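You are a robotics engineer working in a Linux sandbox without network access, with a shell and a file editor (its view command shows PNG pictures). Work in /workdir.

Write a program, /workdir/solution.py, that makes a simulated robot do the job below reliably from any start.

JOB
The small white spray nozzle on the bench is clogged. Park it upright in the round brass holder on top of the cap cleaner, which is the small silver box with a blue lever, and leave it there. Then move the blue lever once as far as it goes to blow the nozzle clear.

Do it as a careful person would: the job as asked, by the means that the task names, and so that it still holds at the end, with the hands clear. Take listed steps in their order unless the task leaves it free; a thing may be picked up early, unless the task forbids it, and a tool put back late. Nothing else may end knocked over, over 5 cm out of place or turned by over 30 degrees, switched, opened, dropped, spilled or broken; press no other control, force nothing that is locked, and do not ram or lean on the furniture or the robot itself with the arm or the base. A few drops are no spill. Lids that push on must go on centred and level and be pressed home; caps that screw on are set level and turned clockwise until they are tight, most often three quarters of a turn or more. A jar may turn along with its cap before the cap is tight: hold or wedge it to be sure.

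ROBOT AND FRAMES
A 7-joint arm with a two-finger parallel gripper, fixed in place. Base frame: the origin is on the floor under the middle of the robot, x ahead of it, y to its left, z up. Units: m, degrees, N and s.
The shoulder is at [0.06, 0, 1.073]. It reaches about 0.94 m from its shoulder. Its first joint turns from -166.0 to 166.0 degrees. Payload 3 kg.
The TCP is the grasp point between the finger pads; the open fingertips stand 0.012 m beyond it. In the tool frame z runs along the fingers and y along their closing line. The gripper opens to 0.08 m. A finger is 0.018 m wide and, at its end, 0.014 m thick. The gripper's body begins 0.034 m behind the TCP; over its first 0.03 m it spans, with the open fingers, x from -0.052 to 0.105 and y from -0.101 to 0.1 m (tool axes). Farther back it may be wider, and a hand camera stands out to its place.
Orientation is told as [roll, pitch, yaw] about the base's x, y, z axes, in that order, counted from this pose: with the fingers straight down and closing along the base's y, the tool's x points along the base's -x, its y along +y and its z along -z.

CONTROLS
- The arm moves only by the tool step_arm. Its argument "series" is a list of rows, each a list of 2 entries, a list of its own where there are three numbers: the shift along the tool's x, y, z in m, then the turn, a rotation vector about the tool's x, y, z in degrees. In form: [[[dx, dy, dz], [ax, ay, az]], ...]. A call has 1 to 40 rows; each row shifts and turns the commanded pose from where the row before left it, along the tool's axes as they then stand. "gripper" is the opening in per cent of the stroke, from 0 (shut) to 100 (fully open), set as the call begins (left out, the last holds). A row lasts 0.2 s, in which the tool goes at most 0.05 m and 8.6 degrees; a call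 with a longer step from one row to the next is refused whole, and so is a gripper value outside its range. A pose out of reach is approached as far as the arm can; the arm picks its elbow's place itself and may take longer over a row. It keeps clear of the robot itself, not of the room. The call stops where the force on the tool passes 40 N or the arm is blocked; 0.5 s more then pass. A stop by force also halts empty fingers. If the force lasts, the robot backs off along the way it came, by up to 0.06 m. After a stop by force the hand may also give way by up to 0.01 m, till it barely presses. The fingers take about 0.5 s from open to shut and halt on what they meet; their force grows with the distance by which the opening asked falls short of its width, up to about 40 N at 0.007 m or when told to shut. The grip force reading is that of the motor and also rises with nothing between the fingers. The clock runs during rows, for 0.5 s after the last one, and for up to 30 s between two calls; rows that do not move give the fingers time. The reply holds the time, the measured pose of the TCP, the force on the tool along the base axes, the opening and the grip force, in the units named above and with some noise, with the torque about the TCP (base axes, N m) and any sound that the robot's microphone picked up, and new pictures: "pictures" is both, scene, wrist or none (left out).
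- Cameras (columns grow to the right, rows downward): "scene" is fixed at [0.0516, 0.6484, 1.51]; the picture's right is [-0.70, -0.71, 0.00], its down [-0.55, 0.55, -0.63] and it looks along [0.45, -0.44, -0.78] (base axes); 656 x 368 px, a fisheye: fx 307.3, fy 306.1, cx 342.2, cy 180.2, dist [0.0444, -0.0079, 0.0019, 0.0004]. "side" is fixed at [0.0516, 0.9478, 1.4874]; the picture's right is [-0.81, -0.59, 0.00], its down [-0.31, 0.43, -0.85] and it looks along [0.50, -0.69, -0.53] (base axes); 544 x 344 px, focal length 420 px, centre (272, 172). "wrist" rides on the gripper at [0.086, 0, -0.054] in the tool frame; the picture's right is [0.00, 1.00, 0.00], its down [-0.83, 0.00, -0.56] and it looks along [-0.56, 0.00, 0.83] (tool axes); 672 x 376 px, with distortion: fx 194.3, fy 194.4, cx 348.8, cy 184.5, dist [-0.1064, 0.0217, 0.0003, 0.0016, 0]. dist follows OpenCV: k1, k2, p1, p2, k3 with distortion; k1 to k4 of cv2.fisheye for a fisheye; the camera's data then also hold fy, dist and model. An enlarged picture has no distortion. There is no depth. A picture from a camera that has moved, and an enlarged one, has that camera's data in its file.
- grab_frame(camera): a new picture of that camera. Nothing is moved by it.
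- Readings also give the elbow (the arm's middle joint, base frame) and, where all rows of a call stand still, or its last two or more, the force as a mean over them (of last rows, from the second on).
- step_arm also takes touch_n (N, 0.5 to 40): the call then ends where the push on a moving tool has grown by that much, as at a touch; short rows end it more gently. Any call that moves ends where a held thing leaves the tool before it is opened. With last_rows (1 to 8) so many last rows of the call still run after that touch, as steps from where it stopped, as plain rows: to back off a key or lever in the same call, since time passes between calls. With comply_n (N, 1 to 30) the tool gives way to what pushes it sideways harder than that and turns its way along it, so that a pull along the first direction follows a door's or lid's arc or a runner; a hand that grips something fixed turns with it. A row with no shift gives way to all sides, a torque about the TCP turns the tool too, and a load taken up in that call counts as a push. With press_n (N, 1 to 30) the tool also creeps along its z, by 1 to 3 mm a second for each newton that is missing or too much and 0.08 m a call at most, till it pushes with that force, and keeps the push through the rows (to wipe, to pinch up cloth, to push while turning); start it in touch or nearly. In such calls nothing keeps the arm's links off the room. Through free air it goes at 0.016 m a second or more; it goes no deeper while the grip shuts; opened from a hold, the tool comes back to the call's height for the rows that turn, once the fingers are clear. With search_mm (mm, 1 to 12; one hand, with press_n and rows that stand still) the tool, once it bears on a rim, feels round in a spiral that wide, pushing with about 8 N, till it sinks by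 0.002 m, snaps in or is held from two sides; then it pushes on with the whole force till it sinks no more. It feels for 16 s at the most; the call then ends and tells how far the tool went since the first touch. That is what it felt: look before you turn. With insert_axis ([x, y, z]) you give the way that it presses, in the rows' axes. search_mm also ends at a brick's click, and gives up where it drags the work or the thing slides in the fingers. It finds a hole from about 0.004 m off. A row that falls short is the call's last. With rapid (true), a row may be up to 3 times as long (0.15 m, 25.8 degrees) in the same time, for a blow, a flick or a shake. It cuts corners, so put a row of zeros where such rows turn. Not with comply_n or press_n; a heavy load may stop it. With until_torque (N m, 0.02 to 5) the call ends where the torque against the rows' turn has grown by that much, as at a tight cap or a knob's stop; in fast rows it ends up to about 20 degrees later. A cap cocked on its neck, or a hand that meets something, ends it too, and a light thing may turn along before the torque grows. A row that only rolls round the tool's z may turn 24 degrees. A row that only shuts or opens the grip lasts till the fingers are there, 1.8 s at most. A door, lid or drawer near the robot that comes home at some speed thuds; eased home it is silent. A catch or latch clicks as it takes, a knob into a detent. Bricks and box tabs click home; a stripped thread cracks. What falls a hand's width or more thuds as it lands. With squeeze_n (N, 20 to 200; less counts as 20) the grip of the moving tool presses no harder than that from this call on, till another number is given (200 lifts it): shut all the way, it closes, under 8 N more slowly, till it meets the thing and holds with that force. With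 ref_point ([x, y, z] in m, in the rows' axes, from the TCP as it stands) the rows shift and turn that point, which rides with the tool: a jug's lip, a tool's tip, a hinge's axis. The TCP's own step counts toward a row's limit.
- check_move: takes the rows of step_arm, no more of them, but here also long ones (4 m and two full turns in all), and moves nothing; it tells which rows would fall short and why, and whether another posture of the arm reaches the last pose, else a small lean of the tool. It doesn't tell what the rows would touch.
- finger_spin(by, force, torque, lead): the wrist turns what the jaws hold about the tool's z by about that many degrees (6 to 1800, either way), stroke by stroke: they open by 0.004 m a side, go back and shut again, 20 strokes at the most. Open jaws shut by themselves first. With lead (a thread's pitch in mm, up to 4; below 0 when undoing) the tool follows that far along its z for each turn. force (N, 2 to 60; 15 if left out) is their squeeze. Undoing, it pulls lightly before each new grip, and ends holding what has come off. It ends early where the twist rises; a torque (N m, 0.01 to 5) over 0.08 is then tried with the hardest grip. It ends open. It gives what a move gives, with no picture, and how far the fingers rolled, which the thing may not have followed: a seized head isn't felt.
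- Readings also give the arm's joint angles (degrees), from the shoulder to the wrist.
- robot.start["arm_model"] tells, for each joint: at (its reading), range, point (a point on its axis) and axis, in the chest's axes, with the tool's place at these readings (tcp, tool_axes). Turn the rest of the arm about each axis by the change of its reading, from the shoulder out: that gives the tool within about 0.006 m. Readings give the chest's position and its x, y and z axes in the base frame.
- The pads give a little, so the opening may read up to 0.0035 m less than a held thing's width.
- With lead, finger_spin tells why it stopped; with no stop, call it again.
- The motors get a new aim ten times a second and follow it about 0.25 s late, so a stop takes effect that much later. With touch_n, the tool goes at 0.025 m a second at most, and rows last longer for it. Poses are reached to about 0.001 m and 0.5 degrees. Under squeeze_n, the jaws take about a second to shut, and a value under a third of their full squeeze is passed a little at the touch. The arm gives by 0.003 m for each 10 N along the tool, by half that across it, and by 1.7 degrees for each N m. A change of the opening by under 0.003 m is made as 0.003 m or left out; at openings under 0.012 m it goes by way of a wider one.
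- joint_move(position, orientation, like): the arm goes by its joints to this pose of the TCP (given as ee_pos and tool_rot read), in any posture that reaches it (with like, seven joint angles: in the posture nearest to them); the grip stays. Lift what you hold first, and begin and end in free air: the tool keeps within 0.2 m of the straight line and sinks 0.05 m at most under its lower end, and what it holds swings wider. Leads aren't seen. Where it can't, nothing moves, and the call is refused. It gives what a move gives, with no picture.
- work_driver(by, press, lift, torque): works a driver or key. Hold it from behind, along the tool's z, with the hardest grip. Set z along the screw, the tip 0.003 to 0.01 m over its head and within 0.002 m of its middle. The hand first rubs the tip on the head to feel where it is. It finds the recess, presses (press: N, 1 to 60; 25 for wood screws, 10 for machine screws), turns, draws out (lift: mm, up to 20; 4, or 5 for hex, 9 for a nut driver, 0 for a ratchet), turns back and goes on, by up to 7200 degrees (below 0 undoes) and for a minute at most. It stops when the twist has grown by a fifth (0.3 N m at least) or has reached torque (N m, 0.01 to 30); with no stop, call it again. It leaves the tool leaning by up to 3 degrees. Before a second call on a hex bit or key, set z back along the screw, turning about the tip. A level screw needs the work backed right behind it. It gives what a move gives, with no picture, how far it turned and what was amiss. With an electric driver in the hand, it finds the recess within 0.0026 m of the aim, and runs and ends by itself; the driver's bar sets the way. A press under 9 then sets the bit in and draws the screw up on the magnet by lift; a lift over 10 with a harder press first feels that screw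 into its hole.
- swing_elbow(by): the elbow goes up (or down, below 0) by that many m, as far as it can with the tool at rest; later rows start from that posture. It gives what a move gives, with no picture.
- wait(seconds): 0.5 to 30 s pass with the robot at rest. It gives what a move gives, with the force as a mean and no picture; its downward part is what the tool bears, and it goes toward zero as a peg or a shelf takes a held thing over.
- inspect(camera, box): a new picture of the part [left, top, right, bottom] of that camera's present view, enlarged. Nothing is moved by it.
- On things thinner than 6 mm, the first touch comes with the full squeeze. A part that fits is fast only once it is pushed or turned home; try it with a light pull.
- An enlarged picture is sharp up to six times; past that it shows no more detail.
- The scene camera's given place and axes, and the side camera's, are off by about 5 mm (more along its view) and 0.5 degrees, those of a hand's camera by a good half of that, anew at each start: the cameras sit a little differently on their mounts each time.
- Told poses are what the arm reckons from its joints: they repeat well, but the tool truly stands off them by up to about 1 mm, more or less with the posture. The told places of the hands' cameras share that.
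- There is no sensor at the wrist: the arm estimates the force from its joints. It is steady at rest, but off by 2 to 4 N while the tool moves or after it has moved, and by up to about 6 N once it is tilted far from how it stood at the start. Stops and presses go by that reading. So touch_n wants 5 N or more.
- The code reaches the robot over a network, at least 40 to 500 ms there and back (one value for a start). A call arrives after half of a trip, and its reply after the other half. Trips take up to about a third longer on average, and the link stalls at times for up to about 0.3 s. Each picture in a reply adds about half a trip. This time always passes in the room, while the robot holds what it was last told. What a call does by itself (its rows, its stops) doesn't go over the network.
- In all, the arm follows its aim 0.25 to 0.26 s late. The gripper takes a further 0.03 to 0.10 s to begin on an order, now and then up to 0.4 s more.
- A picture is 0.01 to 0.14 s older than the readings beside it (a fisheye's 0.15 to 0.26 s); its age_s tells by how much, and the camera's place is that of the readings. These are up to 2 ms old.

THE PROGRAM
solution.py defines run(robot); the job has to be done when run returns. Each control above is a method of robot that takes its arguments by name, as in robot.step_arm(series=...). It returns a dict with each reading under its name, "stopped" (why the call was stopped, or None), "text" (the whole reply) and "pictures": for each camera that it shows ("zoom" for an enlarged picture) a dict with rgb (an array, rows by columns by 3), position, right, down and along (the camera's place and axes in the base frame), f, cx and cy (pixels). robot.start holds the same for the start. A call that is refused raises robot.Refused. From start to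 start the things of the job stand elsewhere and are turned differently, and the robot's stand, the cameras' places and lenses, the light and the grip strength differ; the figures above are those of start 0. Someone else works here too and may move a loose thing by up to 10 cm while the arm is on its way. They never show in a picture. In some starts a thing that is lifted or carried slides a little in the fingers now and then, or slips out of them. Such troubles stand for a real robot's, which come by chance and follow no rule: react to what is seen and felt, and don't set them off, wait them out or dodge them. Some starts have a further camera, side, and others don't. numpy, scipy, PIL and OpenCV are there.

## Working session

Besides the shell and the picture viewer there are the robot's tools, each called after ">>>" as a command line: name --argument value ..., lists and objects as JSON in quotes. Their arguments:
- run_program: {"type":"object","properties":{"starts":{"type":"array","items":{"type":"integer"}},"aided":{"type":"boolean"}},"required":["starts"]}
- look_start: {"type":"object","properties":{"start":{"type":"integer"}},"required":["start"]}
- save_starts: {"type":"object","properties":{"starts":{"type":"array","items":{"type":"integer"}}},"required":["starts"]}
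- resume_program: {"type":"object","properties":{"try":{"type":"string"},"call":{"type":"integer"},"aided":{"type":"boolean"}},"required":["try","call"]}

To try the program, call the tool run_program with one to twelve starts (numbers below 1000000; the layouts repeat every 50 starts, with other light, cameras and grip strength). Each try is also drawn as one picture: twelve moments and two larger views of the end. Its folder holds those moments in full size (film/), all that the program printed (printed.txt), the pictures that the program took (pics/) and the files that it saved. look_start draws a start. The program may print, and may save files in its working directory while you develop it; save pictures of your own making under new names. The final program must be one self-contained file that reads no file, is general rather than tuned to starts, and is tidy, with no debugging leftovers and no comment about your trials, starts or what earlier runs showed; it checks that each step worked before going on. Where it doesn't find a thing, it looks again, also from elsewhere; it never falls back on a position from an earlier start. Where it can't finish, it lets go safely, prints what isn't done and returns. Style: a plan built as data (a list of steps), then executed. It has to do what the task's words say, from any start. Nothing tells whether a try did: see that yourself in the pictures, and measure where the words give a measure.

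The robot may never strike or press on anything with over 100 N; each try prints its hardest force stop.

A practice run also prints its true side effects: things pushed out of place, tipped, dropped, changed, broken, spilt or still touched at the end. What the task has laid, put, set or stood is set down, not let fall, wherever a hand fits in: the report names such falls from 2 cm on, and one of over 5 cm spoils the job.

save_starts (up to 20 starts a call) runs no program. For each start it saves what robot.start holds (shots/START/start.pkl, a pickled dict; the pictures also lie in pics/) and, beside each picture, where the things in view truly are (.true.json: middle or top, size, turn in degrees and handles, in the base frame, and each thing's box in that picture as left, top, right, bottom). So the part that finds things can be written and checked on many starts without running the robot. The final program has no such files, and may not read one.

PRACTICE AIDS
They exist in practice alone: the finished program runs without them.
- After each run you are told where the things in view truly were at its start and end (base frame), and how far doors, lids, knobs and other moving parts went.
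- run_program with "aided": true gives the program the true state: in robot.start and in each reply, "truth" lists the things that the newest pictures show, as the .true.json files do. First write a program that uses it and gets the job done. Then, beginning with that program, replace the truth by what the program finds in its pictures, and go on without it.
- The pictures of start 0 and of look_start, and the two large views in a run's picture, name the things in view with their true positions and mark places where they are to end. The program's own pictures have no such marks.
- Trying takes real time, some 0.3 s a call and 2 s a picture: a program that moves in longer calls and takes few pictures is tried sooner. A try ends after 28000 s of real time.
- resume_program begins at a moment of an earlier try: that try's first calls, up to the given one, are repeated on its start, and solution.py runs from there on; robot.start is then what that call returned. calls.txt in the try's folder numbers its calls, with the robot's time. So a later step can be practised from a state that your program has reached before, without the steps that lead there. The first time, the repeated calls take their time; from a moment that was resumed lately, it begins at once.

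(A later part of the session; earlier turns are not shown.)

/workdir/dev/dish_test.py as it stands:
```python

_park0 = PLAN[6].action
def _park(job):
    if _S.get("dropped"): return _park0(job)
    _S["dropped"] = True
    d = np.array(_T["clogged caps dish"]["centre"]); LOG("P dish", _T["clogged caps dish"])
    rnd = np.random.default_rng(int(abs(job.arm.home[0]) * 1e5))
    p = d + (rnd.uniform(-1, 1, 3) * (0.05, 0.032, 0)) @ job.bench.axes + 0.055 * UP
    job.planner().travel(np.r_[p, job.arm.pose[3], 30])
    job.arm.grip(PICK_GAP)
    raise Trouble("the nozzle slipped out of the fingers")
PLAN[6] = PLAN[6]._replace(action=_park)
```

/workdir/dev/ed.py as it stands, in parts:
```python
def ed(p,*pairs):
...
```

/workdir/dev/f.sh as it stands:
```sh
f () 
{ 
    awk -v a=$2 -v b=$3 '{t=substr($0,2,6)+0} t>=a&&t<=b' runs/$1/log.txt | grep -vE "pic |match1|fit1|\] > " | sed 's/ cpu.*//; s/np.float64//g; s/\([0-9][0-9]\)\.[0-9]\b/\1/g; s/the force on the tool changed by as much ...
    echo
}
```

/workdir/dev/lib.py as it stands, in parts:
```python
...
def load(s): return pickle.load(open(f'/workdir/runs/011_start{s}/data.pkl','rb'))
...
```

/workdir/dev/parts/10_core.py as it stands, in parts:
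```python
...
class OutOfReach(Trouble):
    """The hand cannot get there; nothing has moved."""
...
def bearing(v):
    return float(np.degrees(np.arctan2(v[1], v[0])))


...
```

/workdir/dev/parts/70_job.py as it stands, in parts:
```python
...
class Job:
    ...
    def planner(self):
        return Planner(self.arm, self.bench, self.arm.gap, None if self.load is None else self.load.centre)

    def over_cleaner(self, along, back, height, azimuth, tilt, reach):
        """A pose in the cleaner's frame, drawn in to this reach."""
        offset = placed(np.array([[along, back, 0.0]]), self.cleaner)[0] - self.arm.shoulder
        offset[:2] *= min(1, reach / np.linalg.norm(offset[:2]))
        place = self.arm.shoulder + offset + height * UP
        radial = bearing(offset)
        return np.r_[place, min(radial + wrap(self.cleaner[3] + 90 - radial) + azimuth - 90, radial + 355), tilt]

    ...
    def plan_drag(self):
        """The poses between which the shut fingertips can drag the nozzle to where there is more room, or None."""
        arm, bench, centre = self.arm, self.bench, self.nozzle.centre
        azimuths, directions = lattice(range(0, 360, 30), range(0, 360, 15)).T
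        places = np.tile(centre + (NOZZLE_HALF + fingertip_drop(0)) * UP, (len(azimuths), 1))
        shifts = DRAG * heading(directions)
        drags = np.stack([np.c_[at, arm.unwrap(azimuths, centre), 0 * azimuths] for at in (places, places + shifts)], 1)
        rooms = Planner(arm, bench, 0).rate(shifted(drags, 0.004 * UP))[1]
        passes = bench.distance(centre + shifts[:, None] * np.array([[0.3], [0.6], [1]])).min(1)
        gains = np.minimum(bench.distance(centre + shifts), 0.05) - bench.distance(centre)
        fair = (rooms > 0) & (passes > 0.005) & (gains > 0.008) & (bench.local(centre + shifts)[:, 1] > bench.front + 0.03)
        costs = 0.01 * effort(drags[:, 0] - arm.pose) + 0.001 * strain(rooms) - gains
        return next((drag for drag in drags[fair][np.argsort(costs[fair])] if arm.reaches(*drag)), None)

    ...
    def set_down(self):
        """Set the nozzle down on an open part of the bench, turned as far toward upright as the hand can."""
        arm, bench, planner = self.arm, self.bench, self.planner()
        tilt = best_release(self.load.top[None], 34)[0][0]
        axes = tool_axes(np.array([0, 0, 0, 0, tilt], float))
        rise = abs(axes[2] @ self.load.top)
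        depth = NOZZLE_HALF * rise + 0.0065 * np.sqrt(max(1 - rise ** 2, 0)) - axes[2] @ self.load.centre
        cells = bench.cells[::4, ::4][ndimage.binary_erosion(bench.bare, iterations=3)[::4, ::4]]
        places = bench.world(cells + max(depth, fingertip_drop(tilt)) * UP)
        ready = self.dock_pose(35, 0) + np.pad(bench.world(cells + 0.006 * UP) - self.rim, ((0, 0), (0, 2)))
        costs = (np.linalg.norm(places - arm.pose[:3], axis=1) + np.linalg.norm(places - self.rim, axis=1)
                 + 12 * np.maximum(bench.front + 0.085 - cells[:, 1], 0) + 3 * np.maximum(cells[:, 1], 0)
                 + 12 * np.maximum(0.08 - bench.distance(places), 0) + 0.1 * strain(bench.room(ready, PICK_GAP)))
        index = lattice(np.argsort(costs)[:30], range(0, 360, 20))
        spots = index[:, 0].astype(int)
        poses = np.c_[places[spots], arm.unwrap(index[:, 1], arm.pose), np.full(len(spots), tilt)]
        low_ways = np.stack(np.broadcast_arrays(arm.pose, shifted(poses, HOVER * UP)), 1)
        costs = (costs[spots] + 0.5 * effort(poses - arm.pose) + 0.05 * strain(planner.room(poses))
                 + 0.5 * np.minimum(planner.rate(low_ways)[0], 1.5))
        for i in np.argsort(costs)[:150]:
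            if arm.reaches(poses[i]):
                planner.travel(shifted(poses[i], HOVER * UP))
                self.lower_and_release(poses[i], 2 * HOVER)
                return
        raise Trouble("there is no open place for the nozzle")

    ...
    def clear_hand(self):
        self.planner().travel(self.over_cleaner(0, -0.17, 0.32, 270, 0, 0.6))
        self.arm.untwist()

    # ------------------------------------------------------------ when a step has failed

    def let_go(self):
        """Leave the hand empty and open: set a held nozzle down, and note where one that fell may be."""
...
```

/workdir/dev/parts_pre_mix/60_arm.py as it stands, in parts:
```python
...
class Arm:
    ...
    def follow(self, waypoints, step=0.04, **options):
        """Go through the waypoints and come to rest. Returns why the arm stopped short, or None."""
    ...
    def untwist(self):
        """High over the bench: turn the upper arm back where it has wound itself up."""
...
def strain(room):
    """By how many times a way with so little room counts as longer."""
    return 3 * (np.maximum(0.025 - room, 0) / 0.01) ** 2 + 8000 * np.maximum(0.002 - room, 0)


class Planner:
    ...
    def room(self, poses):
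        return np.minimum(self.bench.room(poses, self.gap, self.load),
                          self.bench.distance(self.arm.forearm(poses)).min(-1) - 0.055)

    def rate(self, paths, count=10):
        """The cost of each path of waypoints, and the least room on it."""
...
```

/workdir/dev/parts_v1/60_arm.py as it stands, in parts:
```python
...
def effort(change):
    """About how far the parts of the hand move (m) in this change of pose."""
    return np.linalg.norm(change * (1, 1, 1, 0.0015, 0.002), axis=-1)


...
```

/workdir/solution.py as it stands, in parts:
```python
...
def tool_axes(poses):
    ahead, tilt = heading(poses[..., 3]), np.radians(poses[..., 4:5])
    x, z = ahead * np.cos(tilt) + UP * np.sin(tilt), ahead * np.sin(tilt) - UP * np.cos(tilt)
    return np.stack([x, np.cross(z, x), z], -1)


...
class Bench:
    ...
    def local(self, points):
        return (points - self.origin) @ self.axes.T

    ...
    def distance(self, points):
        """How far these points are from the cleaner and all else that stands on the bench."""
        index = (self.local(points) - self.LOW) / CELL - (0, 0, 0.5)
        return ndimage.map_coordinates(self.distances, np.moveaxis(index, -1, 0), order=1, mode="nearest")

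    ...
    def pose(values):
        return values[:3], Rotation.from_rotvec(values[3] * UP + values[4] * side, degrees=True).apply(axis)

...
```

```bash
cd /workdir; cat dev/parts/40_map.py dev/parts/60_arm.py
```

```text
# ---------------------------------------------------------------- the hand's shape
# A pose is (x, y, z, azimuth, tilt): the fingers close level, and lean from straight down toward the
# azimuth, with the camera on that side. The azimuth is not wrapped, as the last joint has stops.

def tool_axes(poses):
    ahead, tilt = heading(poses[..., 3]), np.radians(poses[..., 4:5])
    x, z = ahead * np.cos(tilt) + UP * np.sin(tilt), ahead * np.sin(tilt) - UP * np.cos(tilt)
    return np.stack([x, np.cross(z, x), z], -1)


def shifted(pose, shift):
    return pose + np.r_[shift, 0, 0]


def spread(waypoints, step, turn=8.0):
    """Poses along straight lines through the waypoints, at most step (m) and turn (degrees) apart."""
    poses = [waypoints[0]]
    for a, b in zip(waypoints, waypoints[1:]):
        count = max(np.linalg.norm((b - a)[:3]) / step, np.linalg.norm((b - a)[3:]) / turn)
        poses += list(np.linspace(a, b, int(np.ceil(count)) + 1)[1:])
    return np.array(poses)


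def effort(change):
    """About how far the parts of the hand move (m) in this change of pose."""
    return np.linalg.norm(change * (1, 1, 1, 0.0015, 0.002), axis=-1)


def fingertip_drop(tilt):
    """How far the lowest corner of the fingers hangs under the TCP."""
    return 0.008 * np.abs(np.sin(np.radians(tilt))) + 0.012 * np.cos(np.radians(tilt))


def hand_balls(gap):
    """Balls that fill the hand and what its fingers sweep as they close, in the tool frame: middles, radii and
    how much room each wants."""
    def both(*offsets):
        openings = np.linspace(gap, 0, 1 + round(gap / 0.027))
        return [side * (opening / 2 + offset) for side in (-1, 1) for opening in openings for offset in offsets]

    camera = [(x, y, z) for x, z in ((0.094, -0.06), (0.082, -0.068), (0.1, -0.073)) for y in (-0.01, 0.01)]
    parts = [(lattice((-0.006, 0.006), both(0.003, 0.0105), (0.0085,)), 0.003, 0.25),
             (lattice((-0.005, 0.005), both(0.0095), (0,)), 0.005, 0.25),
             (lattice((-0.005, 0.005), both(0.011), (-0.012,)), 0.0065, 0.5),
             (lattice((-0.005, 0.005), both(0.008, 0.019), (-0.026,)), 0.007, 0.5),
             (lattice((-0.007, 0.007), np.linspace(-0.091, 0.091, 12), (-0.046,)), 0.012, 1),
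             (lattice((0,), np.linspace(-0.08, 0.08, 9), (-0.064, -0.086)), 0.022, 1),
             (lattice((-0.041,), (-0.007, 0.007), (-0.055, -0.077)), 0.012, 1),
             (np.array(camera), 0.009, 1),
             (np.array([(0.038, 0, -0.095), (0.063, 0, -0.085), (0, 0.092, -0.1)]), 0.014, 1),
             (np.array([(0, -0.066, -0.13)]), 0.024, 1),
             (lattice((0,), (0,), np.linspace(-0.125, -0.265, 5)), 0.048, 1)]
    return (np.vstack([middles for middles, _, _ in parts]),
            *(np.concatenate([np.full(len(part[0]), part[i]) for part in parts]) for i in (1, 2)))


# ---------------------------------------------------------------- the bench and what stands on it

CELL, WELL_SEEN = 0.005, 0.46
DISH, DISH_WALL, DISH_MARGIN = ((-0.065, -0.045, 0.0), (0.065, 0.045, 0.016)), 0.002, 0.002
TONES = np.array([BRIGHT, YELLOW, RUDDY], np.float32).T


def middle(stack):
    """The median along the first axis, leaving out masked values."""
    ordered = np.sort(stack, 0)
    count = np.isfinite(stack).sum(0, keepdims=True)
    return (np.take_along_axis(ordered, np.maximum(count - 1, 0) // 2, 0)[0]
            + np.take_along_axis(ordered, np.minimum(count // 2, len(stack) - 1), 0)[0]) / 2


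def cleaner_distance(points):
    """Distances from points of the cleaner's frame to the cleaner."""
    boxes = [PLATE, HOUSING, GUARD, ((-0.011, -0.011, 0.06), (0.011, 0.011, CUP_RIM))]
    rods = [(PIVOT, PIVOT + 0.05 * lever_line(LEVER_REST), 0.007),
            (*(PIVOT + r * lever_line(LEVER_REST) for r in (GRIP_SPAN[0] + 0.007, GRIP_SPAN[1] - 0.007)), 0.0145)]
    distances = [np.linalg.norm(points - np.clip(points, low, high), axis=-1) for low, high in boxes]
    hub = points - PIVOT
    distances.append(np.hypot(np.maximum(np.hypot(hub[..., 1], hub[..., 2]) - 0.018, 0),
                              np.maximum(np.abs(hub[..., 0] + 0.003) - 0.017, 0)))
    for a, b, radius in rods:
        along = np.clip((points - a) @ (b - a) / ((b - a) @ (b - a)), 0, 1)
        distances.append(np.linalg.norm(points - a - along[..., None] * (b - a), axis=-1) - radius)
    return np.min(distances, 0)


def dish_distance(points):
    """Distances from points of the dish's frame to its wall."""
    beyond = np.abs(points[..., :2]) - DISH[1][:2] + DISH_WALL
    across = np.abs(np.linalg.norm(np.maximum(beyond, 0), axis=-1) + np.minimum(beyond.max(-1), 0))
    return np.hypot(across, np.maximum(points[..., 2] - DISH[1][2] + DISH_WALL, 0)) - DISH_WALL - DISH_MARGIN


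class Bench:
    """The room over the bench, in the cleaner's frame, as wide views from many places show it."""

    LOW = np.array([-0.75, -0.45, 0.0])
    SHAPE = (300, 170, 54)

    def __init__(self, pose):
        self.origin, self.yaw = pose[:3], pose[3]
        self.axes = level_axes(self.yaw)
        self.cells = self.LOW + CELL * lattice(range(self.SHAPE[0]), range(self.SHAPE[1]), [0]).reshape(
            *self.SHAPE[:2], 3)
        self.to_cleaner = self.layers(cleaner_distance, self.cells)
        self.front = self.bare = self.filled = self.to_known = self.distances = None
        self.snags = []

    def layers(self, distance, cells):
        return np.dstack([distance(cells + (k + 0.5) * CELL * UP) for k in range(self.SHAPE[2])])

    def world(self, local):
        return self.origin + np.asarray(local) @ self.axes

    def local(self, points):
        return (points - self.origin) @ self.axes.T

    def measure(self, views):
        """Map what stands here: all from the bench up that no view sees the bench top through, and
        all of a strong colour that the views agree on. At the bench's far ends thin things go unseen,
        so the room over what stands there counts as taken."""
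        images = [view.without_hand(view.logs(0.7) @ TONES) for view in views]

        def level(height):
            points = self.world(self.cells + height * UP)
            return np.array([sample(image, view.project(points)) for view, image in zip(views, images)])

        tops = level(0.0)
        near = between(self.cells[..., :2], (-0.3, -0.2), (0.3, 0.2))
        gains = np.nan_to_num(middle((tops - middle(tops))[:, near].swapaxes(0, 1)))
        gains += middle(middle(tops - gains[:, None, None])[near])
        images = [image - gain for image, gain in zip(images, gains)]
        tops = level(0.0)
        steps = np.minimum(np.abs(tops[:, :, 2:] - tops[:, :, :-2]) @ (1, 2, 2), 0.5)
        edge = np.nanmean(middle(steps)[np.abs(self.cells[:, 0, 0]) < 0.4], 0)
        self.front = self.cells[0, 1 + np.nanargmax(edge * (self.cells[0, 1:-1, 1] < -0.2)), 1]
        wooden = between(tops, (-0.5, -0.05, -0.06), (0.3, 0.25, 0.2))
        bare = self.bare_parts(tops)
        self.bare = (bare.sum(0) >= 2) & (self.cells[..., 1] > self.front)
        masks = np.stack([bare, bare | ndimage.binary_opening(wooden, np.ones((1, 2, 2)))], -1).astype(np.float32)

        through = np.zeros((2, *self.SHAPE), np.uint8)
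        solid = np.zeros(self.SHAPE, bool)
        for k in range(self.SHAPE[2]):
            for view, mask in zip(views, masks):
                eye = (self.local(view.eye) - self.LOW) / CELL
                grow = eye[2] / max(eye[2] - k - 0.5, 0.1)
                warp = np.array([[grow, 0, eye[1] * (1 - grow)], [0, grow, eye[0] * (1 - grow)]])
                through[..., k] += np.moveaxis(cv2.warpAffine(
                    mask, warp, self.SHAPE[1::-1], flags=cv2.INTER_LINEAR | cv2.WARP_INVERSE_MAP), -1, 0) > 0.9
            tones = level((k + 0.5) * CELL)
            usual, seen = middle(tones), np.isfinite(tones[..., 0]).sum(0)
            alike = between(np.abs(tones - usual), -1, (0.45, 0.3, 0.2)).sum(0)
            strong = ~between(usual, (-0.6, -0.45, -0.2), (9, 0.45, 0.5))
            solid[..., k] = (through[0, ..., k] == 0) & strong & (alike >= np.maximum(4, 0.7 * seen))

        labels, _ = ndimage.label(solid, np.ones((3, 3, 3)))
        solid &= np.bincount(labels.ravel())[labels] >= 12
        grown = ndimage.binary_dilation(solid, np.ones((3, 3, 1))) & (through[0] <= 0.25 * len(views))
        solid[..., 10:] = ndimage.binary_dilation(solid | grown, np.ones((1, 1, 5)))[..., 10:]
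        for k in range(self.SHAPE[2] - 2, -1, -1):
            solid[..., k] |= solid[..., k + 1] & (through[0, ..., k] <= 0.25 * len(views))
        unseen = np.cumprod(through[1] == 0, 2, dtype=bool)
        self.filled = solid | (unseen & unseen[..., 1:2])
        self.filled[self.cells[..., 1] < self.front + 0.015] = False
        around_plate = np.array(PLATE)[:, :2] + ((-0.018, -0.018), (0.018, 0.008))
        self.filled[between(self.cells[..., :2], *around_plate)] = False
        labels, _ = ndimage.label(self.filled, np.ones((3, 3, 3)))
        self.filled &= np.isin(labels, labels[..., :8])
        far_and_tall = self.filled[..., 14] & (np.abs(self.cells[..., 0]) > WELL_SEEN)
        self.filled[ndimage.binary_dilation(far_and_tall, np.ones((3, 3)), 4), 18:45] = True
        self.to_known = self.to_cleaner
        dish = self.find_dish(views, middle(level(0.01)))
        if dish is not None:
            own = (self.world(self.cells) - dish[:3]) @ level_axes(dish[3]).T
            self.filled[between(np.abs(own) - DISH[1], -1, 0.012) & ~self.filled[..., 13:].any(-1)] = False
            self.to_known = np.minimum(self.to_cleaner, self.layers(dish_distance, own))
        self.vacate(self.origin)

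    def find_dish(self, views, tones):
        """The pose of the shallow pale dish, or None; tones is a map of the colours just over the bench top."""
        pale = np.nan_to_num(tones @ (0.3, -1, 0), nan=-1, posinf=-1, neginf=-1).astype(np.float32)
        edge, out = (np.pad(part, ((0, 0), (0, 1))) for part in outline(box_corners(*DISH)[:, :2], 22)[:2])
        probes = np.vstack([edge + step * out for step in (-0.003, -0.009, 0.003, 0.009)])

        def score(poses):
            inside, outside = np.split(sample(pale, (placed(probes, poses) - self.LOW)[..., 1::-1] / CELL), 2, 1)
            return np.tanh((inside - outside) / 0.15).mean(1)

        def fit(part):
            guess, _ = search_grid(score, part[np.argmax(score(part))], (0.012, 0.012, 0, 12), (7, 7, 2, 7), 2)
            pose, shares = fit_outlines(views, lambda pose, _: [(placed(box_corners(*DISH), pose), -YELLOW, 48)],
                                        np.r_[self.world(guess[:3]), self.yaw + guess[3]], (0.02, 0.02, 0.001, 10),
                                        (0.008, 0.005, 0.003, 0.002))
            return pose, np.median(shares)

        poses = lattice(np.arange(-0.45, 0.45, 0.01), np.arange(self.front, 0.15, 0.01), (0,), range(0, 180, 10))
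        pose, share = max(map(fit, np.array_split(poses, 5)), key=lambda found: found[1])
        return pose if share > 0.45 else None

    def bare_parts(self, tops):
        """For each view, the cells at which it shows the bare bench top, paint stains included."""
        tops[~between(tops, (-0.7, -0.3, -0.2), (0.5, 0.35, 0.4))] = np.nan
        tops[(tops[..., 0] > 0.1) & (tops[..., 1] < -0.2)] = np.nan
        usual = middle(tops)
        alike = between(np.abs(tops - usual), -1, (0.13, 0.06, 0.045))
        steady = alike.sum(0) >= np.maximum(2, 0.5 * np.isfinite(tops[..., 0]).sum(0))
        wood = ndimage.binary_opening(steady & (usual[..., 1] > -0.06), np.ones((3, 3)))
        stained = ndimage.distance_transform_edt(~wood) * CELL < 0.05
        return ndimage.binary_opening(alike & steady & stained, np.ones((1, 2, 2)))

    def vacate(self, place):
        """Take the nozzle at this place out of the map."""
        self.filled[np.linalg.norm((self.cells - self.local(place))[..., :2], axis=-1) < 0.015, :8] = False
        self.distances = np.minimum(ndimage.distance_transform_edt(~self.filled) * CELL, self.to_known)

    def distance(self, points):
        """How far these points are from the cleaner and all else that stands on the bench."""
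        index = (self.local(points) - self.LOW) / CELL - (0, 0, 0.5)
        return ndimage.map_coordinates(self.distances, np.moveaxis(index, -1, 0), order=1, mode="nearest")

    def room(self, poses, gap, load=None):
        """The free room around the hand at each pose; load is the middle of a held nozzle in the tool frame.
        Near a pose at which the hand has snagged there is less room than the map shows."""
        middles, radii, wants = hand_balls(gap)
        if load is not None:
            middles, radii, wants = np.vstack([middles, load]), np.r_[radii, 0.009], np.r_[wants, 0.4]
        points = poses[..., None, :3] + middles @ tool_axes(poses).swapaxes(-1, -2)
        over = np.where(wants == 1, 2 * (points[..., 2] - self.origin[2] - radii) + 0.008, 1)
        room = np.minimum((self.distance(points) - radii) / wants, over).min(-1)
        return room - sum(0.01 * np.exp(-(effort(wrap(poses - snag)) / 0.03) ** 2) for snag in self.snags)

    def in_sight(self, eyes, place):
        """Whether nothing stands between each eye and the place."""
        lengths = np.linalg.norm(eyes - place, axis=-1, keepdims=True)
        shares = np.minimum(np.linspace(0.025, 0.22, 26) / lengths, 1)
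        return self.distance(place + (eyes - place)[..., None, :] * shares[..., None]).min(-1) > 0.007


# ---------------------------------------------------------------- the arm

STILL = [[0, 0, 0], [0, 0, 0]]
LEVEL_HAND = np.diag([-1, 1, -1])


def told_axes(reply):
    return Rotation.from_euler("xyz", reply["tool_rot"], degrees=True).as_matrix() @ LEVEL_HAND


class Arm:
    """Moves the tool through poses, foresees the joints on the way, and takes pictures."""

    def __init__(self, robot):
        self.robot = robot
        model = robot.start["arm_model"]
        chest, axes = np.array(robot.start["chest position"]), np.array(robot.start["chest axes"])
        self.rest, self.limits = np.radians(model["at"]), np.radians(model["range"])
        self.pivots, self.axles = chest + model["point"] @ axes, unit(model["axis"] @ axes)
        self.rest_tcp, self.rest_axes = chest + model["tcp"] @ axes, (model["tool_axes"] @ axes).T
        self.shoulder = self.pivots[1]
        self.mount = np.zeros(6)
        self.trail = []
        self.note(robot.start, self.unwrap(180.0, self.rest_tcp))
        self.home, self.home_joints = self.pose, self.joints

    def note(self, reply, azimuth):
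        self.joints = np.radians(reply["joint angles"])
        self.gap = reply["finger_gap"]
        self.axes = told_axes(reply)
        self.pose = np.r_[reply["ee_pos"], azimuth + wrap(bearing(self.axes[:, 1]) + 90 - azimuth),
                          np.degrees(np.arctan2(self.axes[2, 0], -self.axes[2, 2]))]

    def unwrap(self, azimuth, place):
        """The same azimuth, counted so that the last joint is nearest to the middle of its range."""
        centre = bearing(place[:3] - self.shoulder) + 180 - np.degrees(self.limits[6].mean())
        return centre + wrap(azimuth - centre)

    def forward(self, joints):
        turn, shift, pivots, axles = np.eye(3), np.zeros(3), [], []
        turns = Rotation.from_rotvec(self.axles * (joints - self.rest)[:, None]).as_matrix()
        for pivot, axle, own in zip(self.pivots, self.axles, turns):
            pivots.append(turn @ pivot + shift)
            axles.append(turn @ axle)
            turn, shift = turn @ own, shift + turn @ (pivot - own @ pivot)
        return turn @ self.rest_tcp + shift, turn @ self.rest_axes, np.array(pivots), np.array(axles)

    def can_follow(self, waypoints, joints):
        """Whether this path stays in the arm's easy reach, begun with these joints."""
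        poses = spread(waypoints, 0.04)
        low, high = self.limits[:, 0] + np.radians(10), self.limits[:, 1] - np.radians(10)
        low[[3, 5]] = np.radians((34, 14))
        low, high = np.minimum(low, joints - 0.03), np.maximum(high, joints + 0.03)
        for pose, axes in zip(poses, tool_axes(poses)):
            for _ in range(6):
                tcp, now, pivots, axles = self.forward(joints)
                miss = np.r_[pose[:3] - tcp, Rotation.from_matrix(axes @ now.T).as_rotvec()]
                jacobian = np.vstack([np.cross(axles, tcp - pivots).T, axles.T])
                joints = joints + jacobian.T @ np.linalg.solve(jacobian @ jacobian.T + 1e-4 * np.eye(6), miss)
                if np.linalg.norm(miss[:3]) < 0.004:
                    break
            if np.linalg.norm(miss[:3]) > 0.004 or not between(joints, low, high):
                return False
        return True

    def forearm(self, poses):
        """About where the wrist and the near end of the forearm lie at these poses."""
        along = tool_axes(poses)[..., 2]
        flange = poses[..., :3] - 0.21 * along
        back = unit(self.shoulder + 0.25 * UP - flange)
        left = unit(np.cross(along, back))
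        wrist = flange + 0.088 * np.cross(left, along)
        return np.stack([wrist, wrist + 0.07 * left, wrist + 0.13 * back + 0.04 * left], -2)

    def neutral(self, pose):
        """A pose in the middle of the arm's reach, on the way to this one."""
        return np.r_[self.shoulder + 0.42 * heading(bearing(pose[:3] - self.shoulder)) + 0.12 * UP, pose[3], 0]

    def reaches(self, *poses):
        return self.can_follow([self.home, self.neutral(poses[0]), *poses], self.home_joints)

    def rows(self, poses):
        """The robot's rows that take the tool from where it is through these poses."""
        places, axes = np.vstack([self.pose, poses])[:, :3], [self.axes, *tool_axes(poses)]
        return [[(shift @ before).tolist(), Rotation.from_matrix(before.T @ after).as_rotvec(degrees=True).tolist()]
                for shift, before, after in zip(np.diff(places, axis=0), axes, axes[1:])]

    def confirms(self, path):
        """Whether the robot itself expects to keep to this path."""
        return "fall short" not in self.robot.check_move(series=self.rows(spread(path, 0.2, 45)[1:41]))["text"]

    def follow(self, waypoints, step=0.04, **options):
        """Go through the waypoints and come to rest. Returns why the arm stopped short, or None."""
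        poses = spread([self.pose, *waypoints], step)[1:]
        for first in range(0, len(poses), 38):
            part = poses[first:first + 38]
            passed = np.vstack([self.pose, part])
            reply = self.robot.step_arm(series=self.rows(part) + [STILL] * 2, pictures="none", **options)
            reached = int(np.argmin(np.linalg.norm(passed[:, :3] - reply["ee_pos"], axis=1)
                                    + 0.1 * np.linalg.norm(tool_axes(passed) - told_axes(reply), axis=(1, 2))))
            self.note(reply, passed[reached, 3])
            self.trail += list(passed[:reached])
            if reply["stopped"] or effort(self.pose - part[-1]) > 0.012:
                return (reply["stopped"] or "the pose is out of reach").split(";")[0]
        return None

    def go(self, waypoints, step=0.04, **options):
        stopped = self.follow(waypoints, step, **options)
        if stopped:
            raise Trouble(stopped)

    def settle(self, pose):
        """Go the last few millimetres to a pose."""
        for _ in range(3):
            if np.linalg.norm(self.pose[:3] - pose[:3]) > 0.0005:
                self.go([pose], 0.004)

    def back_off(self, length):
        """Go back by this much along the way that the arm came."""
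        way = []
        while self.trail and effort(self.pose - (way or [self.pose])[-1]) < length:
            way.append(self.trail.pop())
        trail, self.trail = self.trail, []
        self.follow(way, 0.01)
        self.trail = trail

    def raise_elbow(self):
        """Bring the elbow back up where it has sunk to one side."""
        elbow, wrist = self.forward(self.joints)[2][[3, 5]] - self.shoulder
        line = unit(wrist)
        out = elbow - (elbow @ line) * line
        sunk = np.linalg.norm(out) * np.hypot(*line[:2]) - out[2]
        if sunk > 0.03:
            self.note(self.robot.swing_elbow(by=float(sunk)), self.pose[3])

    def is_twisted(self):
        return abs(self.joints[2]) > np.radians(75)

    def untwist(self):
        """High over the bench: turn the upper arm back where it has wound itself up."""
        if self.is_twisted():
            radial = bearing(self.pose[:3] - self.shoulder)
            like = [radial, 0, 0, *np.degrees(self.joints[3:6]).tolist(), float(radial + 180 - self.pose[3])]
            turn = Rotation.from_matrix(self.axes @ LEVEL_HAND).as_euler("xyz", degrees=True)
            with suppress(self.robot.Refused):
                reply = self.robot.joint_move(position=self.pose[:3].tolist(), orientation=turn.tolist(), like=like)
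                self.note(reply, self.pose[3])

    def grip(self, gap, **options):
        reply = self.robot.step_arm(series=[STILL] * 7, gripper=100 * gap / STROKE, pictures="none", **options)
        self.note(reply, self.pose[3])

    def open(self, gap):
        if abs(self.gap - gap) > 0.003:
            self.grip(gap)

    def wide(self):
        return View(self.robot.grab_frame(camera="wrist")["pictures"]["wrist"], self.mount)

    def close(self, place, width):
        """An enlarged view that is about width (m) high at this place."""
        lens = View(dict(self.robot.start["pictures"]["wrist"], position=self.pose[:3] + self.axes @ CAMERA_EYE,
                         **dict(zip(("right", "down", "along"), CAMERA_AXES @ self.axes.T))), self.mount)
        half = np.clip(0.5 * width * lens.scale(place), 32, 150) * lens.size / lens.size[1]
        pixel = np.clip(lens.project(place), half + 1, lens.size - half - 1)
        box = [int(v) for v in (*(pixel - half), *(pixel + half))]
        return View(self.robot.inspect(camera="wrist", box=box)["pictures"]["zoom"], self.mount)


# ---------------------------------------------------------------- ways over the bench

DIRECTIONS = np.vstack([UP, *(heading(np.arange(0, 360, 30)) * np.cos(slope) + UP * np.sin(slope)
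                              for slope in np.radians((18, 42, 66)))])
EXITS = np.pad(np.vstack([length * DIRECTIONS for length in (0.03, 0.07, 0.13)]), ((0, 0), (0, 2)))

Way = namedtuple("Way", "cost room path")


def strain(room):
    """By how many times a way with so little room counts as longer."""
    return 3 * (np.maximum(0.025 - room, 0) / 0.01) ** 2 + 8000 * np.maximum(0.002 - room, 0)


class Planner:
    """Finds ways for the hand with this opening; with a load, low ones over open bench."""

    def __init__(self, arm, bench, gap, load=None):
        self.arm, self.bench, self.gap, self.load = arm, bench, gap, load
        self.random = np.random.default_rng(len(arm.trail))

    def room(self, poses):
        return np.minimum(self.bench.room(poses, self.gap, self.load),
                          self.bench.distance(self.arm.forearm(poses)).min(-1) - 0.055)

    def rate(self, paths, count=10):
        """The cost of each path of waypoints, and the least room on it."""
        legs = np.diff(paths, axis=1)
        poses = paths[:, :-1, None] + legs[:, :, None] * np.linspace(0.5 / count, 1, count)[:, None]
        room, local = self.room(poses), self.bench.local(poses[..., :3])
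        stretch = np.linalg.norm(poses[..., :3] - 0.21 * tool_axes(poses)[..., 2] - self.arm.shoulder, axis=-1)
        ends = stretch[:, [0, -1], [0, -1]].max(1)[:, None, None]
        price = 1 + strain(room) + 200 * (np.maximum(stretch - np.maximum(ends, 0.7), 0) + np.maximum(0.3 - stretch, 0))
        price += 400 * np.maximum(0.04 - local[..., 2], 0)
        if self.load is not None:
            below = self.bench.distance(self.bench.world(local * (1, 1, 0)))
            price += (400 * local[..., 2] ** 2 + 40 * np.maximum(self.bench.front + 0.09 - local[..., 1], 0)
                      + 80 * np.maximum(0.025 - below, 0))
        return (price.mean(2) * effort(legs)).sum(1), room.min((1, 2))

    def exits(self, pose):
        """Poses to which the hand can back out of this one, the best first, and the least room on the way to each."""
        costs, rooms = self.rate(np.stack(np.broadcast_arrays(pose, pose + EXITS), 1), 8)
        order = np.argsort(costs + 0.08 * strain(self.room(pose + EXITS)))
        return pose + EXITS[order], rooms[order]

    def drafts(self, start, goal):
        """First tries at a way: over the top at several heights, and with the turn made low at some spot."""
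        ends = [(start, goal), *zip(self.exits(start)[0][:3], self.exits(goal)[0][:3])]
        floor, paths = self.bench.origin[2], []
        for first, last in ends:
            for height in (0, 0.07, 0.12, 0.18, 0.25, 0.32):
                tops = np.array([first, last])
                tops[:, 2] = np.maximum(tops[:, 2], floor + height)
                centre = tops.mean(0)
                for via in (centre, (centre + self.arm.neutral(centre)) / 2):
                    paths.append([start, first, tops[0], via, tops[1], last, goal])
        if self.load is not None:
            for (first, last), spot in product(ends[:2], start[:2] + lattice(*[np.linspace(-0.12, 0.12, 7)] * 2)):
                turn = [np.r_[spot, floor + 0.04, pose[3:]] for pose in (start, goal)]
                paths.append([start, first, *turn, np.r_[(spot + last[:2]) / 2, last[2:]], last, goal])
        return np.array(paths)

    def way(self, goal):
        """Waypoints from where the arm is to the goal: the best draft that the arm can follow, improved by trial."""
        least = min(*self.room(np.array([self.arm.pose, goal])), 0.006) - 0.006

        def ranked(paths):
            costs, rooms = self.rate(paths)
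            costs += 500 * np.maximum(least + 0.004 - rooms, 0)
            return sorted(map(Way, costs, rooms, paths), key=lambda way: way.cost)

        def is_easy(way):
            return self.arm.can_follow(way.path, self.arm.joints)

        drafts = ranked(self.drafts(self.arm.pose, goal))
        easy = list(islice(filter(is_easy, drafts), 3))
        improved = (easy or drafts)[:1]
        for size in np.geomspace(0.08, 0.008, 18):
            moved = self.random.random((24, 7, 1)) < np.r_[0, [0.4] * 5, 0][:, None]
            trials = ranked(improved[0].path + moved * size * self.random.normal(0, (1, 1, 1, 400, 150), (24, 1, 5)))
            better = [way for way in trials[:4] if way.cost < improved[0].cost]
            improved[:0] = islice(filter(is_easy, better) if easy else better, 1)
        for way in improved[::4] + easy + drafts[::8]:
            if way.room >= least and self.arm.confirms(way.path):
                return way.path
        self.bench.snags.append(goal)
        raise OutOfReach("there is no free way")

    def travel(self, goal):
        """Go to the goal: briskly in the open, slowly and ready to stop at a touch where it is tight."""
        way = self.way(goal)
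        tight = np.array([self.room(spread(leg, 0.01, 4)).min() < 0.013 for leg in zip(way, way[1:])])
        for run in np.split(np.arange(len(tight)), 1 + np.flatnonzero(np.diff(tight))):
            if tight[run[0]]:
                stopped = self.arm.follow(way[run + 1], 0.005, touch_n=9)
            else:
                stopped = self.arm.follow(way[run + 1], 0.03 if self.load is None else 0.02)
            if stopped and self.load is not None and abs(self.arm.gap - self.gap) > 0.005:
                raise Trouble("the nozzle slipped out of the fingers")
            if stopped:
                self.bench.snags.append(self.arm.pose)
                self.arm.back_off(0.02)
                raise Trouble(stopped)
```

```bash
cd /workdir; . dev/f.sh; f 026_start171 99 133 | head -50; f 026_start188 205 250
```

```text
[  99]    call 51 6 {} [0.5085 0.0826 0.9128] [0.1 35 160] F [-3.6 0.9 0.9] gap 0.0139 [1.9 -1.7 4.6 150 -94 14 -63] 
[  99] =  check_load ([-8.0 -0.2 10] 'err[-0.0 0.0 0.8]t0')
[  99] P dish {'name': 'clogged caps dish' 'centre': [0.45 -0.188 0.888] 'size': [0.13 0.09 0.016] 'yaw': -90 'tilt': 0 'foot_top_z': [0.88 0.896]}
[  99] =  way (([219 -162 62] 70 30) 'room' [25 65] [20] 'z' [32 40 39 40 42 63 62])
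[ 106]    call 54 20 {} [0.4236 -0.1481 0.9427] [-0.1 29 159] F [-2.1 1.2 2.8] gap 0.0139 [-65 -10 26 155 -110 -14 -83] 
[ 108]    call 55 7 {'gripper': 32} [0.4236 -0.1481 0.9427] [-0.1 30 159] F [-2.1 1.2 2.8] gap 0.0257 [-65 -10 26 155 -110 -14 -83] 
[ 108] P  Could not park the nozzle in the holder: the nozzle slipped out of the fingers.
[ 110]    call 56 7 {'gripper': 0.0 'squeeze_n': 30} [0.4236 -0.1481 0.9427] [-0.1 30 159] F [-2.1 1.2 2.7] gap 0.0 [-65 -10 26 155 -110 -14 -83] 
[ 113]    call 57 7 {'gripper': 32} [0.4236 -0.1481 0.9427] [-0.1 30 159] F [-2.1 1.2 2.8] gap 0.0261 [-65 -10 26 155 -110 -14 -83] 
[ 113] =  way (([178 -174 73] 15 35) 'room' [67 61] [52] 'z' [62 62 62 53 57 57 73])
[ 117]    call 59 12 {} [0.413 -0.1079 0.9544] [-0.1 34 105] F [-2.3 -0.1 0.9] gap 0.0261 [-98 -45 83 139 -152 -32 43] 
[ 118]    swing swing_elbow 0.09022525485215732 [0.4129 -0.1077 0.9543] [-0.1 34 105] [-97 -40 86 138 -162 -30 54] 
[ 118]    chk would fall short: row 1 2 (row 1: joint 5 6 at its end (1 is at the shoulder); short by 0.022 m and 16 degrees; another posture of the arm reaches the last 
[ 118]    chk would fall short: row 1 2 (row 1: joint 5 6 at its end (1 is at the shoulder); short by 0.022 m and 16 degrees; another posture of the arm reaches the last 
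[ 118]    chk would fall short: row 1 2 3 4 (row 1: joint 5 6 at its end (1 is at the shoulder); short by 0.025 m and 1.0 degrees; another posture of the arm reaches the 
[ 118]    chk would fall short: row 2 3 4 (row 2: joint 5 6 at its end (1 is at the shoulder); short by 0.11 m and 26 degrees; another posture of the arm reaches the las
[ 118]    chk would fall short: row 2 3 4 5 6 (row 2: joint 5 6 at its end (1 is at the shoulder); short by 0.012 m and 0.0 degrees; another posture of the arm reaches t
[ 118]    chk would fall short: row 1 2 3 4 (row 1: joint 5 6 at its end (1 is at the shoulder); short by 0.156 m and 0.0 degrees; another posture of the arm reaches the 
[ 118]    chk would fall short: row 1 2 3 4 5 6 (row 1: joint 5 6 at its end (1 is at the shoulder); short by 0.104 m and 0.0 degrees; another posture of the arm reache
[ 118] !  way there is no free way
[ 118] !  examine there is no free way
[ 118]    chk would fall short: row 1 2 (row 1: joint 5 6 at its end (1 is at the shoulder); short by 0.065 m and 0.0 degrees; another posture of the arm reaches the last p
[ 118]    chk would fall short: row 1 2 (row 1: joint 5 6 at its end (1 is at the shoulder); short by 0.065 m and 0.0 degrees; another posture of the arm reaches the last p
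[ 118]    chk would fall short: row 2 3 4 (row 2: joint 5 6 at its end (1 is at the shoulder); short by 0.069 m and 0.0 degrees; another posture of the arm reaches the las
[ 118]    chk would fall short: row 2 3 4 (row 2: joint 5 6 at its end (1 is at the shoulder); short by 0.07 m and 0.0 degrees; another posture of the arm reaches the last
[ 118]    chk would fall short: row 2 3 4 5 (row 2: joint 5 6 at its end (1 is at the shoulder); short by 0.157 m and 0.0 degrees; another posture of the arm reaches the 
[ 118]    chk would fall short: row 1 2 3 4 (row 1: joint 5 6 at its end (1 is at the shoulder); short by 0.156 m and 0.0 degrees; another posture of the arm reaches the 
[ 118]    chk would fall short: row 2 3 4 5 (row 2: joint 5 6 at its end (1 is at the shoulder); short by 0.137 m and 0.0 degrees; another posture of the arm reaches the 
[ 118] !  way there is no free way
[ 118]    chk would fall short: row 1 2 (row 1: joint 5 6 at its end (1 is at the shoulder); short by 0.065 m and 0.0 degrees; another posture of the arm reaches the last p
[ 118]    chk would fall short: row 1 2 (row 1: joint 5 6 at its end (1 is at the shoulder); short by 0.065 m and 0.0 degrees; another posture of the arm reaches the last p
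[ 118]    chk would fall short: row 2 3 4 (row 2: joint 5 6 at its end (1 is at the shoulder); short by 0.069 m and 0.0 degrees; another posture of the arm reaches the las
[ 118]    chk would fall short: row 2 3 4 (row 2: joint 5 6 at its end (1 is at the shoulder); short by 0.07 m and 0.0 degrees; another posture of the arm reaches the last
[ 118]    chk would fall short: row 2 3 4 5 (row 2: joint 5 6 at its end (1 is at the shoulder); short by 0.157 m and 0.0 degrees; another posture of the arm reaches the 
[ 118]    chk would fall short: row 1 2 3 4 (row 1: joint 5 6 at its end (1 is at the shoulder); short by 0.156 m and 0.0 degrees; another posture of the arm reaches the 
[ 118]    chk would fall short: row 2 3 4 5 (row 2: joint 5 6 at its end (1 is at the shoulder); short by 0.137 m and 0.0 degrees; another posture of the arm reaches the 
[ 118] !  way there is no free way
[ 118]    chk would fall short: row 1 2 (row 1: joint 5 6 at its end (1 is at the shoulder); short by 0.065 m and 0.0 degrees; another posture of the arm reaches the last p
[ 118]    chk would fall short: row 1 2 (row 1: joint 5 6 at its end (1 is at the shoulder); short by 0.065 m and 0.0 degrees; another posture of the arm reaches the last p
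[ 118]    chk would fall short: row 2 3 4 (row 2: joint 5 6 at its end (1 is at the shoulder); short by 0.069 m and 0.0 degrees; another posture of the arm reaches the las
[ 118]    chk would fall short: row 2 3 4 (row 2: joint 5 6 at its end (1 is at the shoulder); short by 0.07 m and 0.0 degrees; another posture of the arm reaches the last
[ 118]    chk would fall short: row 2 3 4 5 (row 2: joint 5 6 at its end (1 is at the shoulder); short by 0.157 m and 0.0 degrees; another posture of the arm reaches the 
[ 118]    chk would fall short: row 1 2 3 4 (row 1: joint 5 6 at its end (1 is at the shoulder); short by 0.156 m and 0.0 degrees; another posture of the arm reaches the 
[ 118]    chk would fall short: row 2 3 4 5 (row 2: joint 5 6 at its end (1 is at the shoulder); short by 0.137 m and 0.0 degrees; another posture of the arm reaches the 
[ 118] !  way there is no free way
[ 118] =  white_things [[216 -166 11] [329 -234 11] [197 -179 11] [201 67 11]]
[ 118] =  way (([176 -177 77] 15 35) 'room' [61 61] [61] 'z' [74 74 74 75 77 77 77])
[ 131]    call 92 4 {} [0.4108 -0.1055 0.9578] [-0.1 35 105] F [-2.5 -0.4 1.0] gap 0.0261 [-96 -42 84 138 -160 -31 51] 
[ 132]    swing swing_elbow 0.07889662608784831 [0.4107 -0.1055 0.9577] [-0.1 35 105] [-96 -41 85 138 -162 -31 54] 
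[ 132]    chk would fall short: row 1 2 (row 1: joint 5 6 at its end (1 is at the shoulder); short by 0.023 m and 16 degrees; another posture of the arm reaches the last 
[ 208]    call 110 22 {} [0.3222 0.3585 0.9623] [0.0 -15 119] F [1.4 0.4 1.1] gap 0.0257 [55 -9.8 -4.6 149 22 37 -86] 
[ 208] =  find_outlet {1: (0.07 [-0.2 0.3 -0.9]) -1: (0.03 [0.4 -0.6 -0.7])}
[ 208] =  examine ([73 -152 5.7] ([72 -151 6.6] [0.84 0.54 0.01]))
[ 208] =  choose_grasp (([73 -148 14] 78 10) 2 'gap' 26 'room' 36 0.73)
[ 208] =  way (([73 -148 26] 78 10) 'room' [59 33] [26] 'z' [81 83 83 72 54 54 26])
[ 213]    call 113 18 {} [0.3129 0.3803 0.9073] [0.2 9.9 -147] F [0.0 0.4 1.0] gap 0.0257 [58 -1.2 -2.0 151 -11 21 -146] 
[ 213] =  check_place ([-0.2 -0.2 -0.1] 'err[-0.9 -0.1 0.2]t90')
[ 215]    call 115 8 {'touch_n': 7} [0.312 0.381 0.8954] [0.2 9.9 -147] F [-0.6 -1.0 1.5] gap 0.0257 [58 0.8 -1.9 151 -12 19 -145] 
[ 218]    call 116 7 {'gripper': 0.0 'squeeze_n': 30} [0.3117 0.3807 0.8953] [0.0 10 -147] F [0.8 0.4 0.2] gap 0.0139 [58 0.7 -2.0 151 -12 18 -144] 
[ 220]    call 117 6 {} [0.3115 0.3806 0.9073] [0.0 10 -147] F [-0.8 1.0 -0.3] gap 0.0139 [58 -1.3 -1.8 151 -11 20 -145] 
[ 220] =  check_load ([-4.3 -0.2 7.8] 'err[-1.0 0.2 -0.1]t90')
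[ 220] =  way (([70 -150 26] 85 10) 'room' [34 29] [29] 'z' [26 26 26 26 26 26 26])
[ 222]    call 120 4 {} [0.3101 0.3828 0.907] [0.2 9.8 -139] F [1.1 1.7 2.3] gap 0.0139 [58 -1.2 -1.7 151 -8.6 20 -155] 
[ 225]    call 121 15 {'touch_n': 6} [0.3095 0.382 0.895] [-0.3 9.7 -140] F [-0.1 0.5 2.6] gap 0.0139 [58 0.7 -1.7 151 -7.8 18 -156] stopped in row 12: touch
[ 228]    call 122 7 {'gripper': 32} [0.3095 0.3819 0.895] [-0.5 10 -140] F [1.8 2.2 1.9] gap 0.0257 [58 0.6 -1.7 152 -8.1 17 -156] 
[ 230]    call 123 7 {} [0.3097 0.3821 0.911] [0.2 9.9 -139] F [-0.2 -1.7 2.2] gap 0.0257 [58 -1.9 -1.6 151 -8.4 21 -155] 
[ 230] =  lower_and_release True
[ 230] =  way (([49 -189 72] 60 35) 'room' [27 93] [27] 'z' [30 30 41 51 72 72 72])
[ 232]    call 125 8 {} [0.2668 0.3692 0.9531] [-0.1 35 -165] F [0.9 -0.3 1.6] gap 0.0257 [42 -15 19 158 -63 22 -74] 
[ 232] =  way (([93 -153 80] 0 -15) 'room' [94 35] [24] 'z' [72 72 72 77 64 80 80])
[ 237]    call 128 14 {} [0.3241 0.3637 0.9602] [0.3 -14 135] F [0.6 0.2 1.1] gap 0.0257 [52 -7.1 -1.9 145 21 42 -100] 
[ 237] =  find_pose [([69 -153 4.1] [0.0 0.0 1.0] 0.44 'err[-1.6 -0.2 -2.2]t90') ([69 -152 7.0] [0.76 0.64 0.01] 0.78 'err[-1.1 0.2 0.7]t90')]
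[ 237] =  find_outlet {1: (0.02 [-0.1 0.2 -1.0]) -1: (0.01 [0.2 -0.2 -1.0])}
[ 237] =  way (([45 -159 81] 195 -15) 'room' [34 38] [34] 'z' [79 79 79 80 81 81 81])
[ 244]    call 131 24 {} [0.2862 0.3928 0.9624] [0.2 -15 -30] F [1.2 -0.2 0.4] gap 0.0257 [15 -9.2 48 143 -11 43 102] 
[ 244] =  find_outlet {1: (0.2 [0.1 -0.1 -1.0]) -1: (0.12 [-0.4 0.5 -0.7])}
[ 244] =  examine ([69 -153 5.9] ([69 -152 7.0] [0.76 0.64 0.01]))
[ 244] =  choose_grasp (([69 -149 15] 85 10) 2 'gap' 26 'room' 34 0.72)
[ 244] =  way (([69 -149 27] 85 10) 'room' [38 28] [25] 'z' [81 73 73 79 47 47 27])
```

```bash
cd /workdir/dev; cat ed.py; python3 - <<'E'
from ed import ed
ed('70_job.py',
"gains = np.minimum(bench.distance(centre + shifts), 0.05) - bench.distance(centre)",
"gains = np.minimum(bench.distance(centre + shifts), 0.05) - bench.distance(centre[None])",
"""        fair = (rooms > 0) & (passes > 0.005) & (gains > 0.008) & (bench.local(centre + shifts)[:, 1] > bench.front + 0.03)
""",
"""        on_bench = bench.local(centre + shifts)[:, 1] > bench.front + 0.03
        fair = on_bench & (rooms > 0) & (passes > 0.005) & (gains > 0.008)
""",
'''        """Set the nozzle down on an open part of the bench, turned as far toward upright as the hand can."""
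''',
'''        """Set the nozzle down on an open part of the bench, turned as far toward upright as the hand can. If it is
        going to lie, its top should point to the robot: from that side the hand can stand it up."""
''',
"""        costs = (costs[spots] + 0.5 * effort(poses - arm.pose) + 0.05 * strain(planner.room(poses))
                 + 0.5 * np.minimum(planner.rate(low_ways)[0], 1.5))
""",
"""        outward = np.cos(np.radians(bearing(tool_axes(poses) @ self.load.top) - bearing(poses[:, :3] - arm.shoulder)))
        costs = (costs[spots] + 0.5 * effort(poses - arm.pose) + 0.05 * strain(planner.room(poses))
                 + 0.5 * np.minimum(planner.rate(low_ways)[0], 1.5) + (rise < 0.7) * np.maximum(outward + 0.5, 0))
""",
"""        self.planner().travel(self.over_cleaner(0, -0.17, 0.32, 270, 0, 0.6))
        self.arm.untwist()
""",
"""        try:
            self.planner().travel(self.over_cleaner(0, -0.17, 0.32, 270, 0, 0.6))
        except OutOfReach:
            self.planner().climb(self.bench.origin[2] + 0.3)
        self.arm.untwist()
""")
ed('60_arm.py',
"""        return abs(self.joints[2]) > np.radians(75)
""",
"""        return abs(self.joints[2]) > np.radians(75) or abs(self.joints[4]) > np.radians(130)
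""",
'''        """High over the bench: turn the upper arm back where it has wound itself up."""
''',
'''        """High over the bench: turn the upper arm and the wrist back where they have wound themselves up."""
''',
"""            like = [radial, 0, 0, *np.degrees(self.joints[3:6]).tolist(), float(radial + 180 - self.pose[3])]
""",
"""            like = [radial, 0, 0, float(np.degrees(self.joints[3])), 0, 60, float(radial + 180 - self.pose[3])]
""",
"""    def travel(self, goal):
""",
'''    def climb(self, height):
        """Rise to this height by whatever short steps the robot can make while its joints are near their stops."""
        arm = self.arm
        for _ in range(25):
            steps = arm.pose + self.random.normal((0, 0, 0.015, 0, 0), (0.025, 0.025, 0.02, 12, 12), (90, 5))
            paths = np.stack(np.broadcast_arrays(arm.pose, steps[np.argsort(-steps[:, 2])]), 1)
            free = self.rate(paths)[1] > min(self.room(arm.pose[None])[0], 0.02) - 0.003
            for path in islice(filter(arm.confirms, paths[free]), 1):
                arm.follow(path[1:], 0.01, touch_n=12)
            if arm.pose[2] > height:
                return
        raise OutOfReach("the arm cannot rise")

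    def travel(self, goal):
''')
E
grep -n "def bearing" -A4 parts/10_core.py; grep -n "def heading" -A4 parts/10_core.py; ./build.sh; cat dish_test.py >> ../solution.py; grep -h "swing joint_move" ../runs/02*/log.txt | head -5 | cut -c1-200
```

```text
def ed(p,*pairs):
    p='/workdir/dev/parts/'+p;s=open(p).read()
    for a,b in zip(pairs[::2],pairs[1::2]):
        if isinstance(a,tuple):
            assert s.count(a[0])==1,(a[0],s.count(a[0]));i=s.index(a[0]);j=s.index(a[1],i+1) if a[1] else len(s);s=s[:i]+b+s[j:]
        else:
            assert s.count(a)==1,(a,s.count(a));s=s.replace(a,b)
    open(p,'w').write(s)
31:def bearing(v):
32-    return float(np.degrees(np.arctan2(v[1], v[0])))
33-
34-
35-def wrap(degrees):
22:def heading(degrees):
23-    a = np.radians(degrees)
24-    return np.stack([np.cos(a), np.sin(a), 0 * a], -1)
25-
26-
1688 /workdir/solution.py
[  37.0]    swing joint_move None [0.121, 0.6768, 1.2038] [0.0, 19.7, -135.9] [68.6, 13.8, 22.7, 86.6, -20.9, 67.8, -128.3] 
[ 371.1]    swing joint_move None [0.1751, 0.4205, 1.2002] [-0.4, -0.1, 44.2] [72.4, -22.5, 2.1, 123.0, 0.4, 79.5, 30.1] 
[ 115.7]    swing joint_move None [0.2457, 0.5439, 1.2014] [0.0, 20.1, -133.9] [96.0, -9.0, -21.1, 114.4, -15.2, 57.0, -145.1] 
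[  40.1]    swing joint_move None [0.282, 0.5818, 1.2021] [0.0, 19.9, -135.7] [52.5, 0.1, 18.8, 104.6, -10.6, 57.9, -148.8] 
[ 221.1]    swing joint_move None [0.1534, 0.635, 1.1995] [0.1, 20.0, -135.0] [77.8, 5.0, 7.3, 98.3, -15.2, 62.1, -134.5] 
```

```bash
cd /workdir/dev; python3 - <<'E'
from ed import ed
ed('10_core.py',"    return float(np.degrees(np.arctan2(v[1], v[0])))","    return np.degrees(np.arctan2(v[..., 1], v[..., 0]))")
ed('60_arm.py',"""            like = [radial, 0, 0, float(np.degrees(self.joints[3])), 0, 60, float(radial + 180 - self.pose[3])]
""","""            like = np.array([radial, 0, 0, np.degrees(self.joints[3]), 0, 60, radial + 180 - self.pose[3]]).tolist()
""")
E
grep -n "bearing(" parts/*.py | cut -c1-170; ./build.sh; cat dish_test.py >> ../solution.py
```

```text
parts/10_core.py:31:def bearing(v):
parts/60_arm.py:33:        self.pose = np.r_[reply["ee_pos"], azimuth + wrap(bearing(self.axes[:, 1]) + 90 - azimuth),
parts/60_arm.py:38:        centre = bearing(place[:3] - self.shoulder) + 180 - np.degrees(self.limits[6].mean())
parts/60_arm.py:79:        return np.r_[self.shoulder + 0.42 * heading(bearing(pose[:3] - self.shoulder)) + 0.12 * UP, pose[3], 0]
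parts/60_arm.py:144:            radial = bearing(self.pose[:3] - self.shoulder)
parts/70_job.py:49:        radial = bearing(offset)
parts/70_job.py:56:        radial = bearing(self.arm.pose[:3] - self.arm.shoulder)
parts/70_job.py:60:        arc = heading(radial + share * (bearing(pose[:3] - self.arm.shoulder) - radial))
parts/70_job.py:75:                self.swing_to(np.r_[place, bearing(place - arm.shoulder) + spin, 0])
parts/70_job.py:256:        azimuths = np.arange(0, 360, 5) if standing else bearing(top) + lattice(range(0, 360, 90), (-8, 0, 8)).sum(1)
parts/70_job.py:266:        askew = 0 if standing else np.abs(np.sin(2 * np.radians(azimuths - bearing(top))))
parts/70_job.py:411:        outward = np.cos(np.radians(bearing(tool_axes(poses) @ self.load.top) - bearing(poses[:, :3] - arm.shoulder)))
1688 /workdir/solution.py
```

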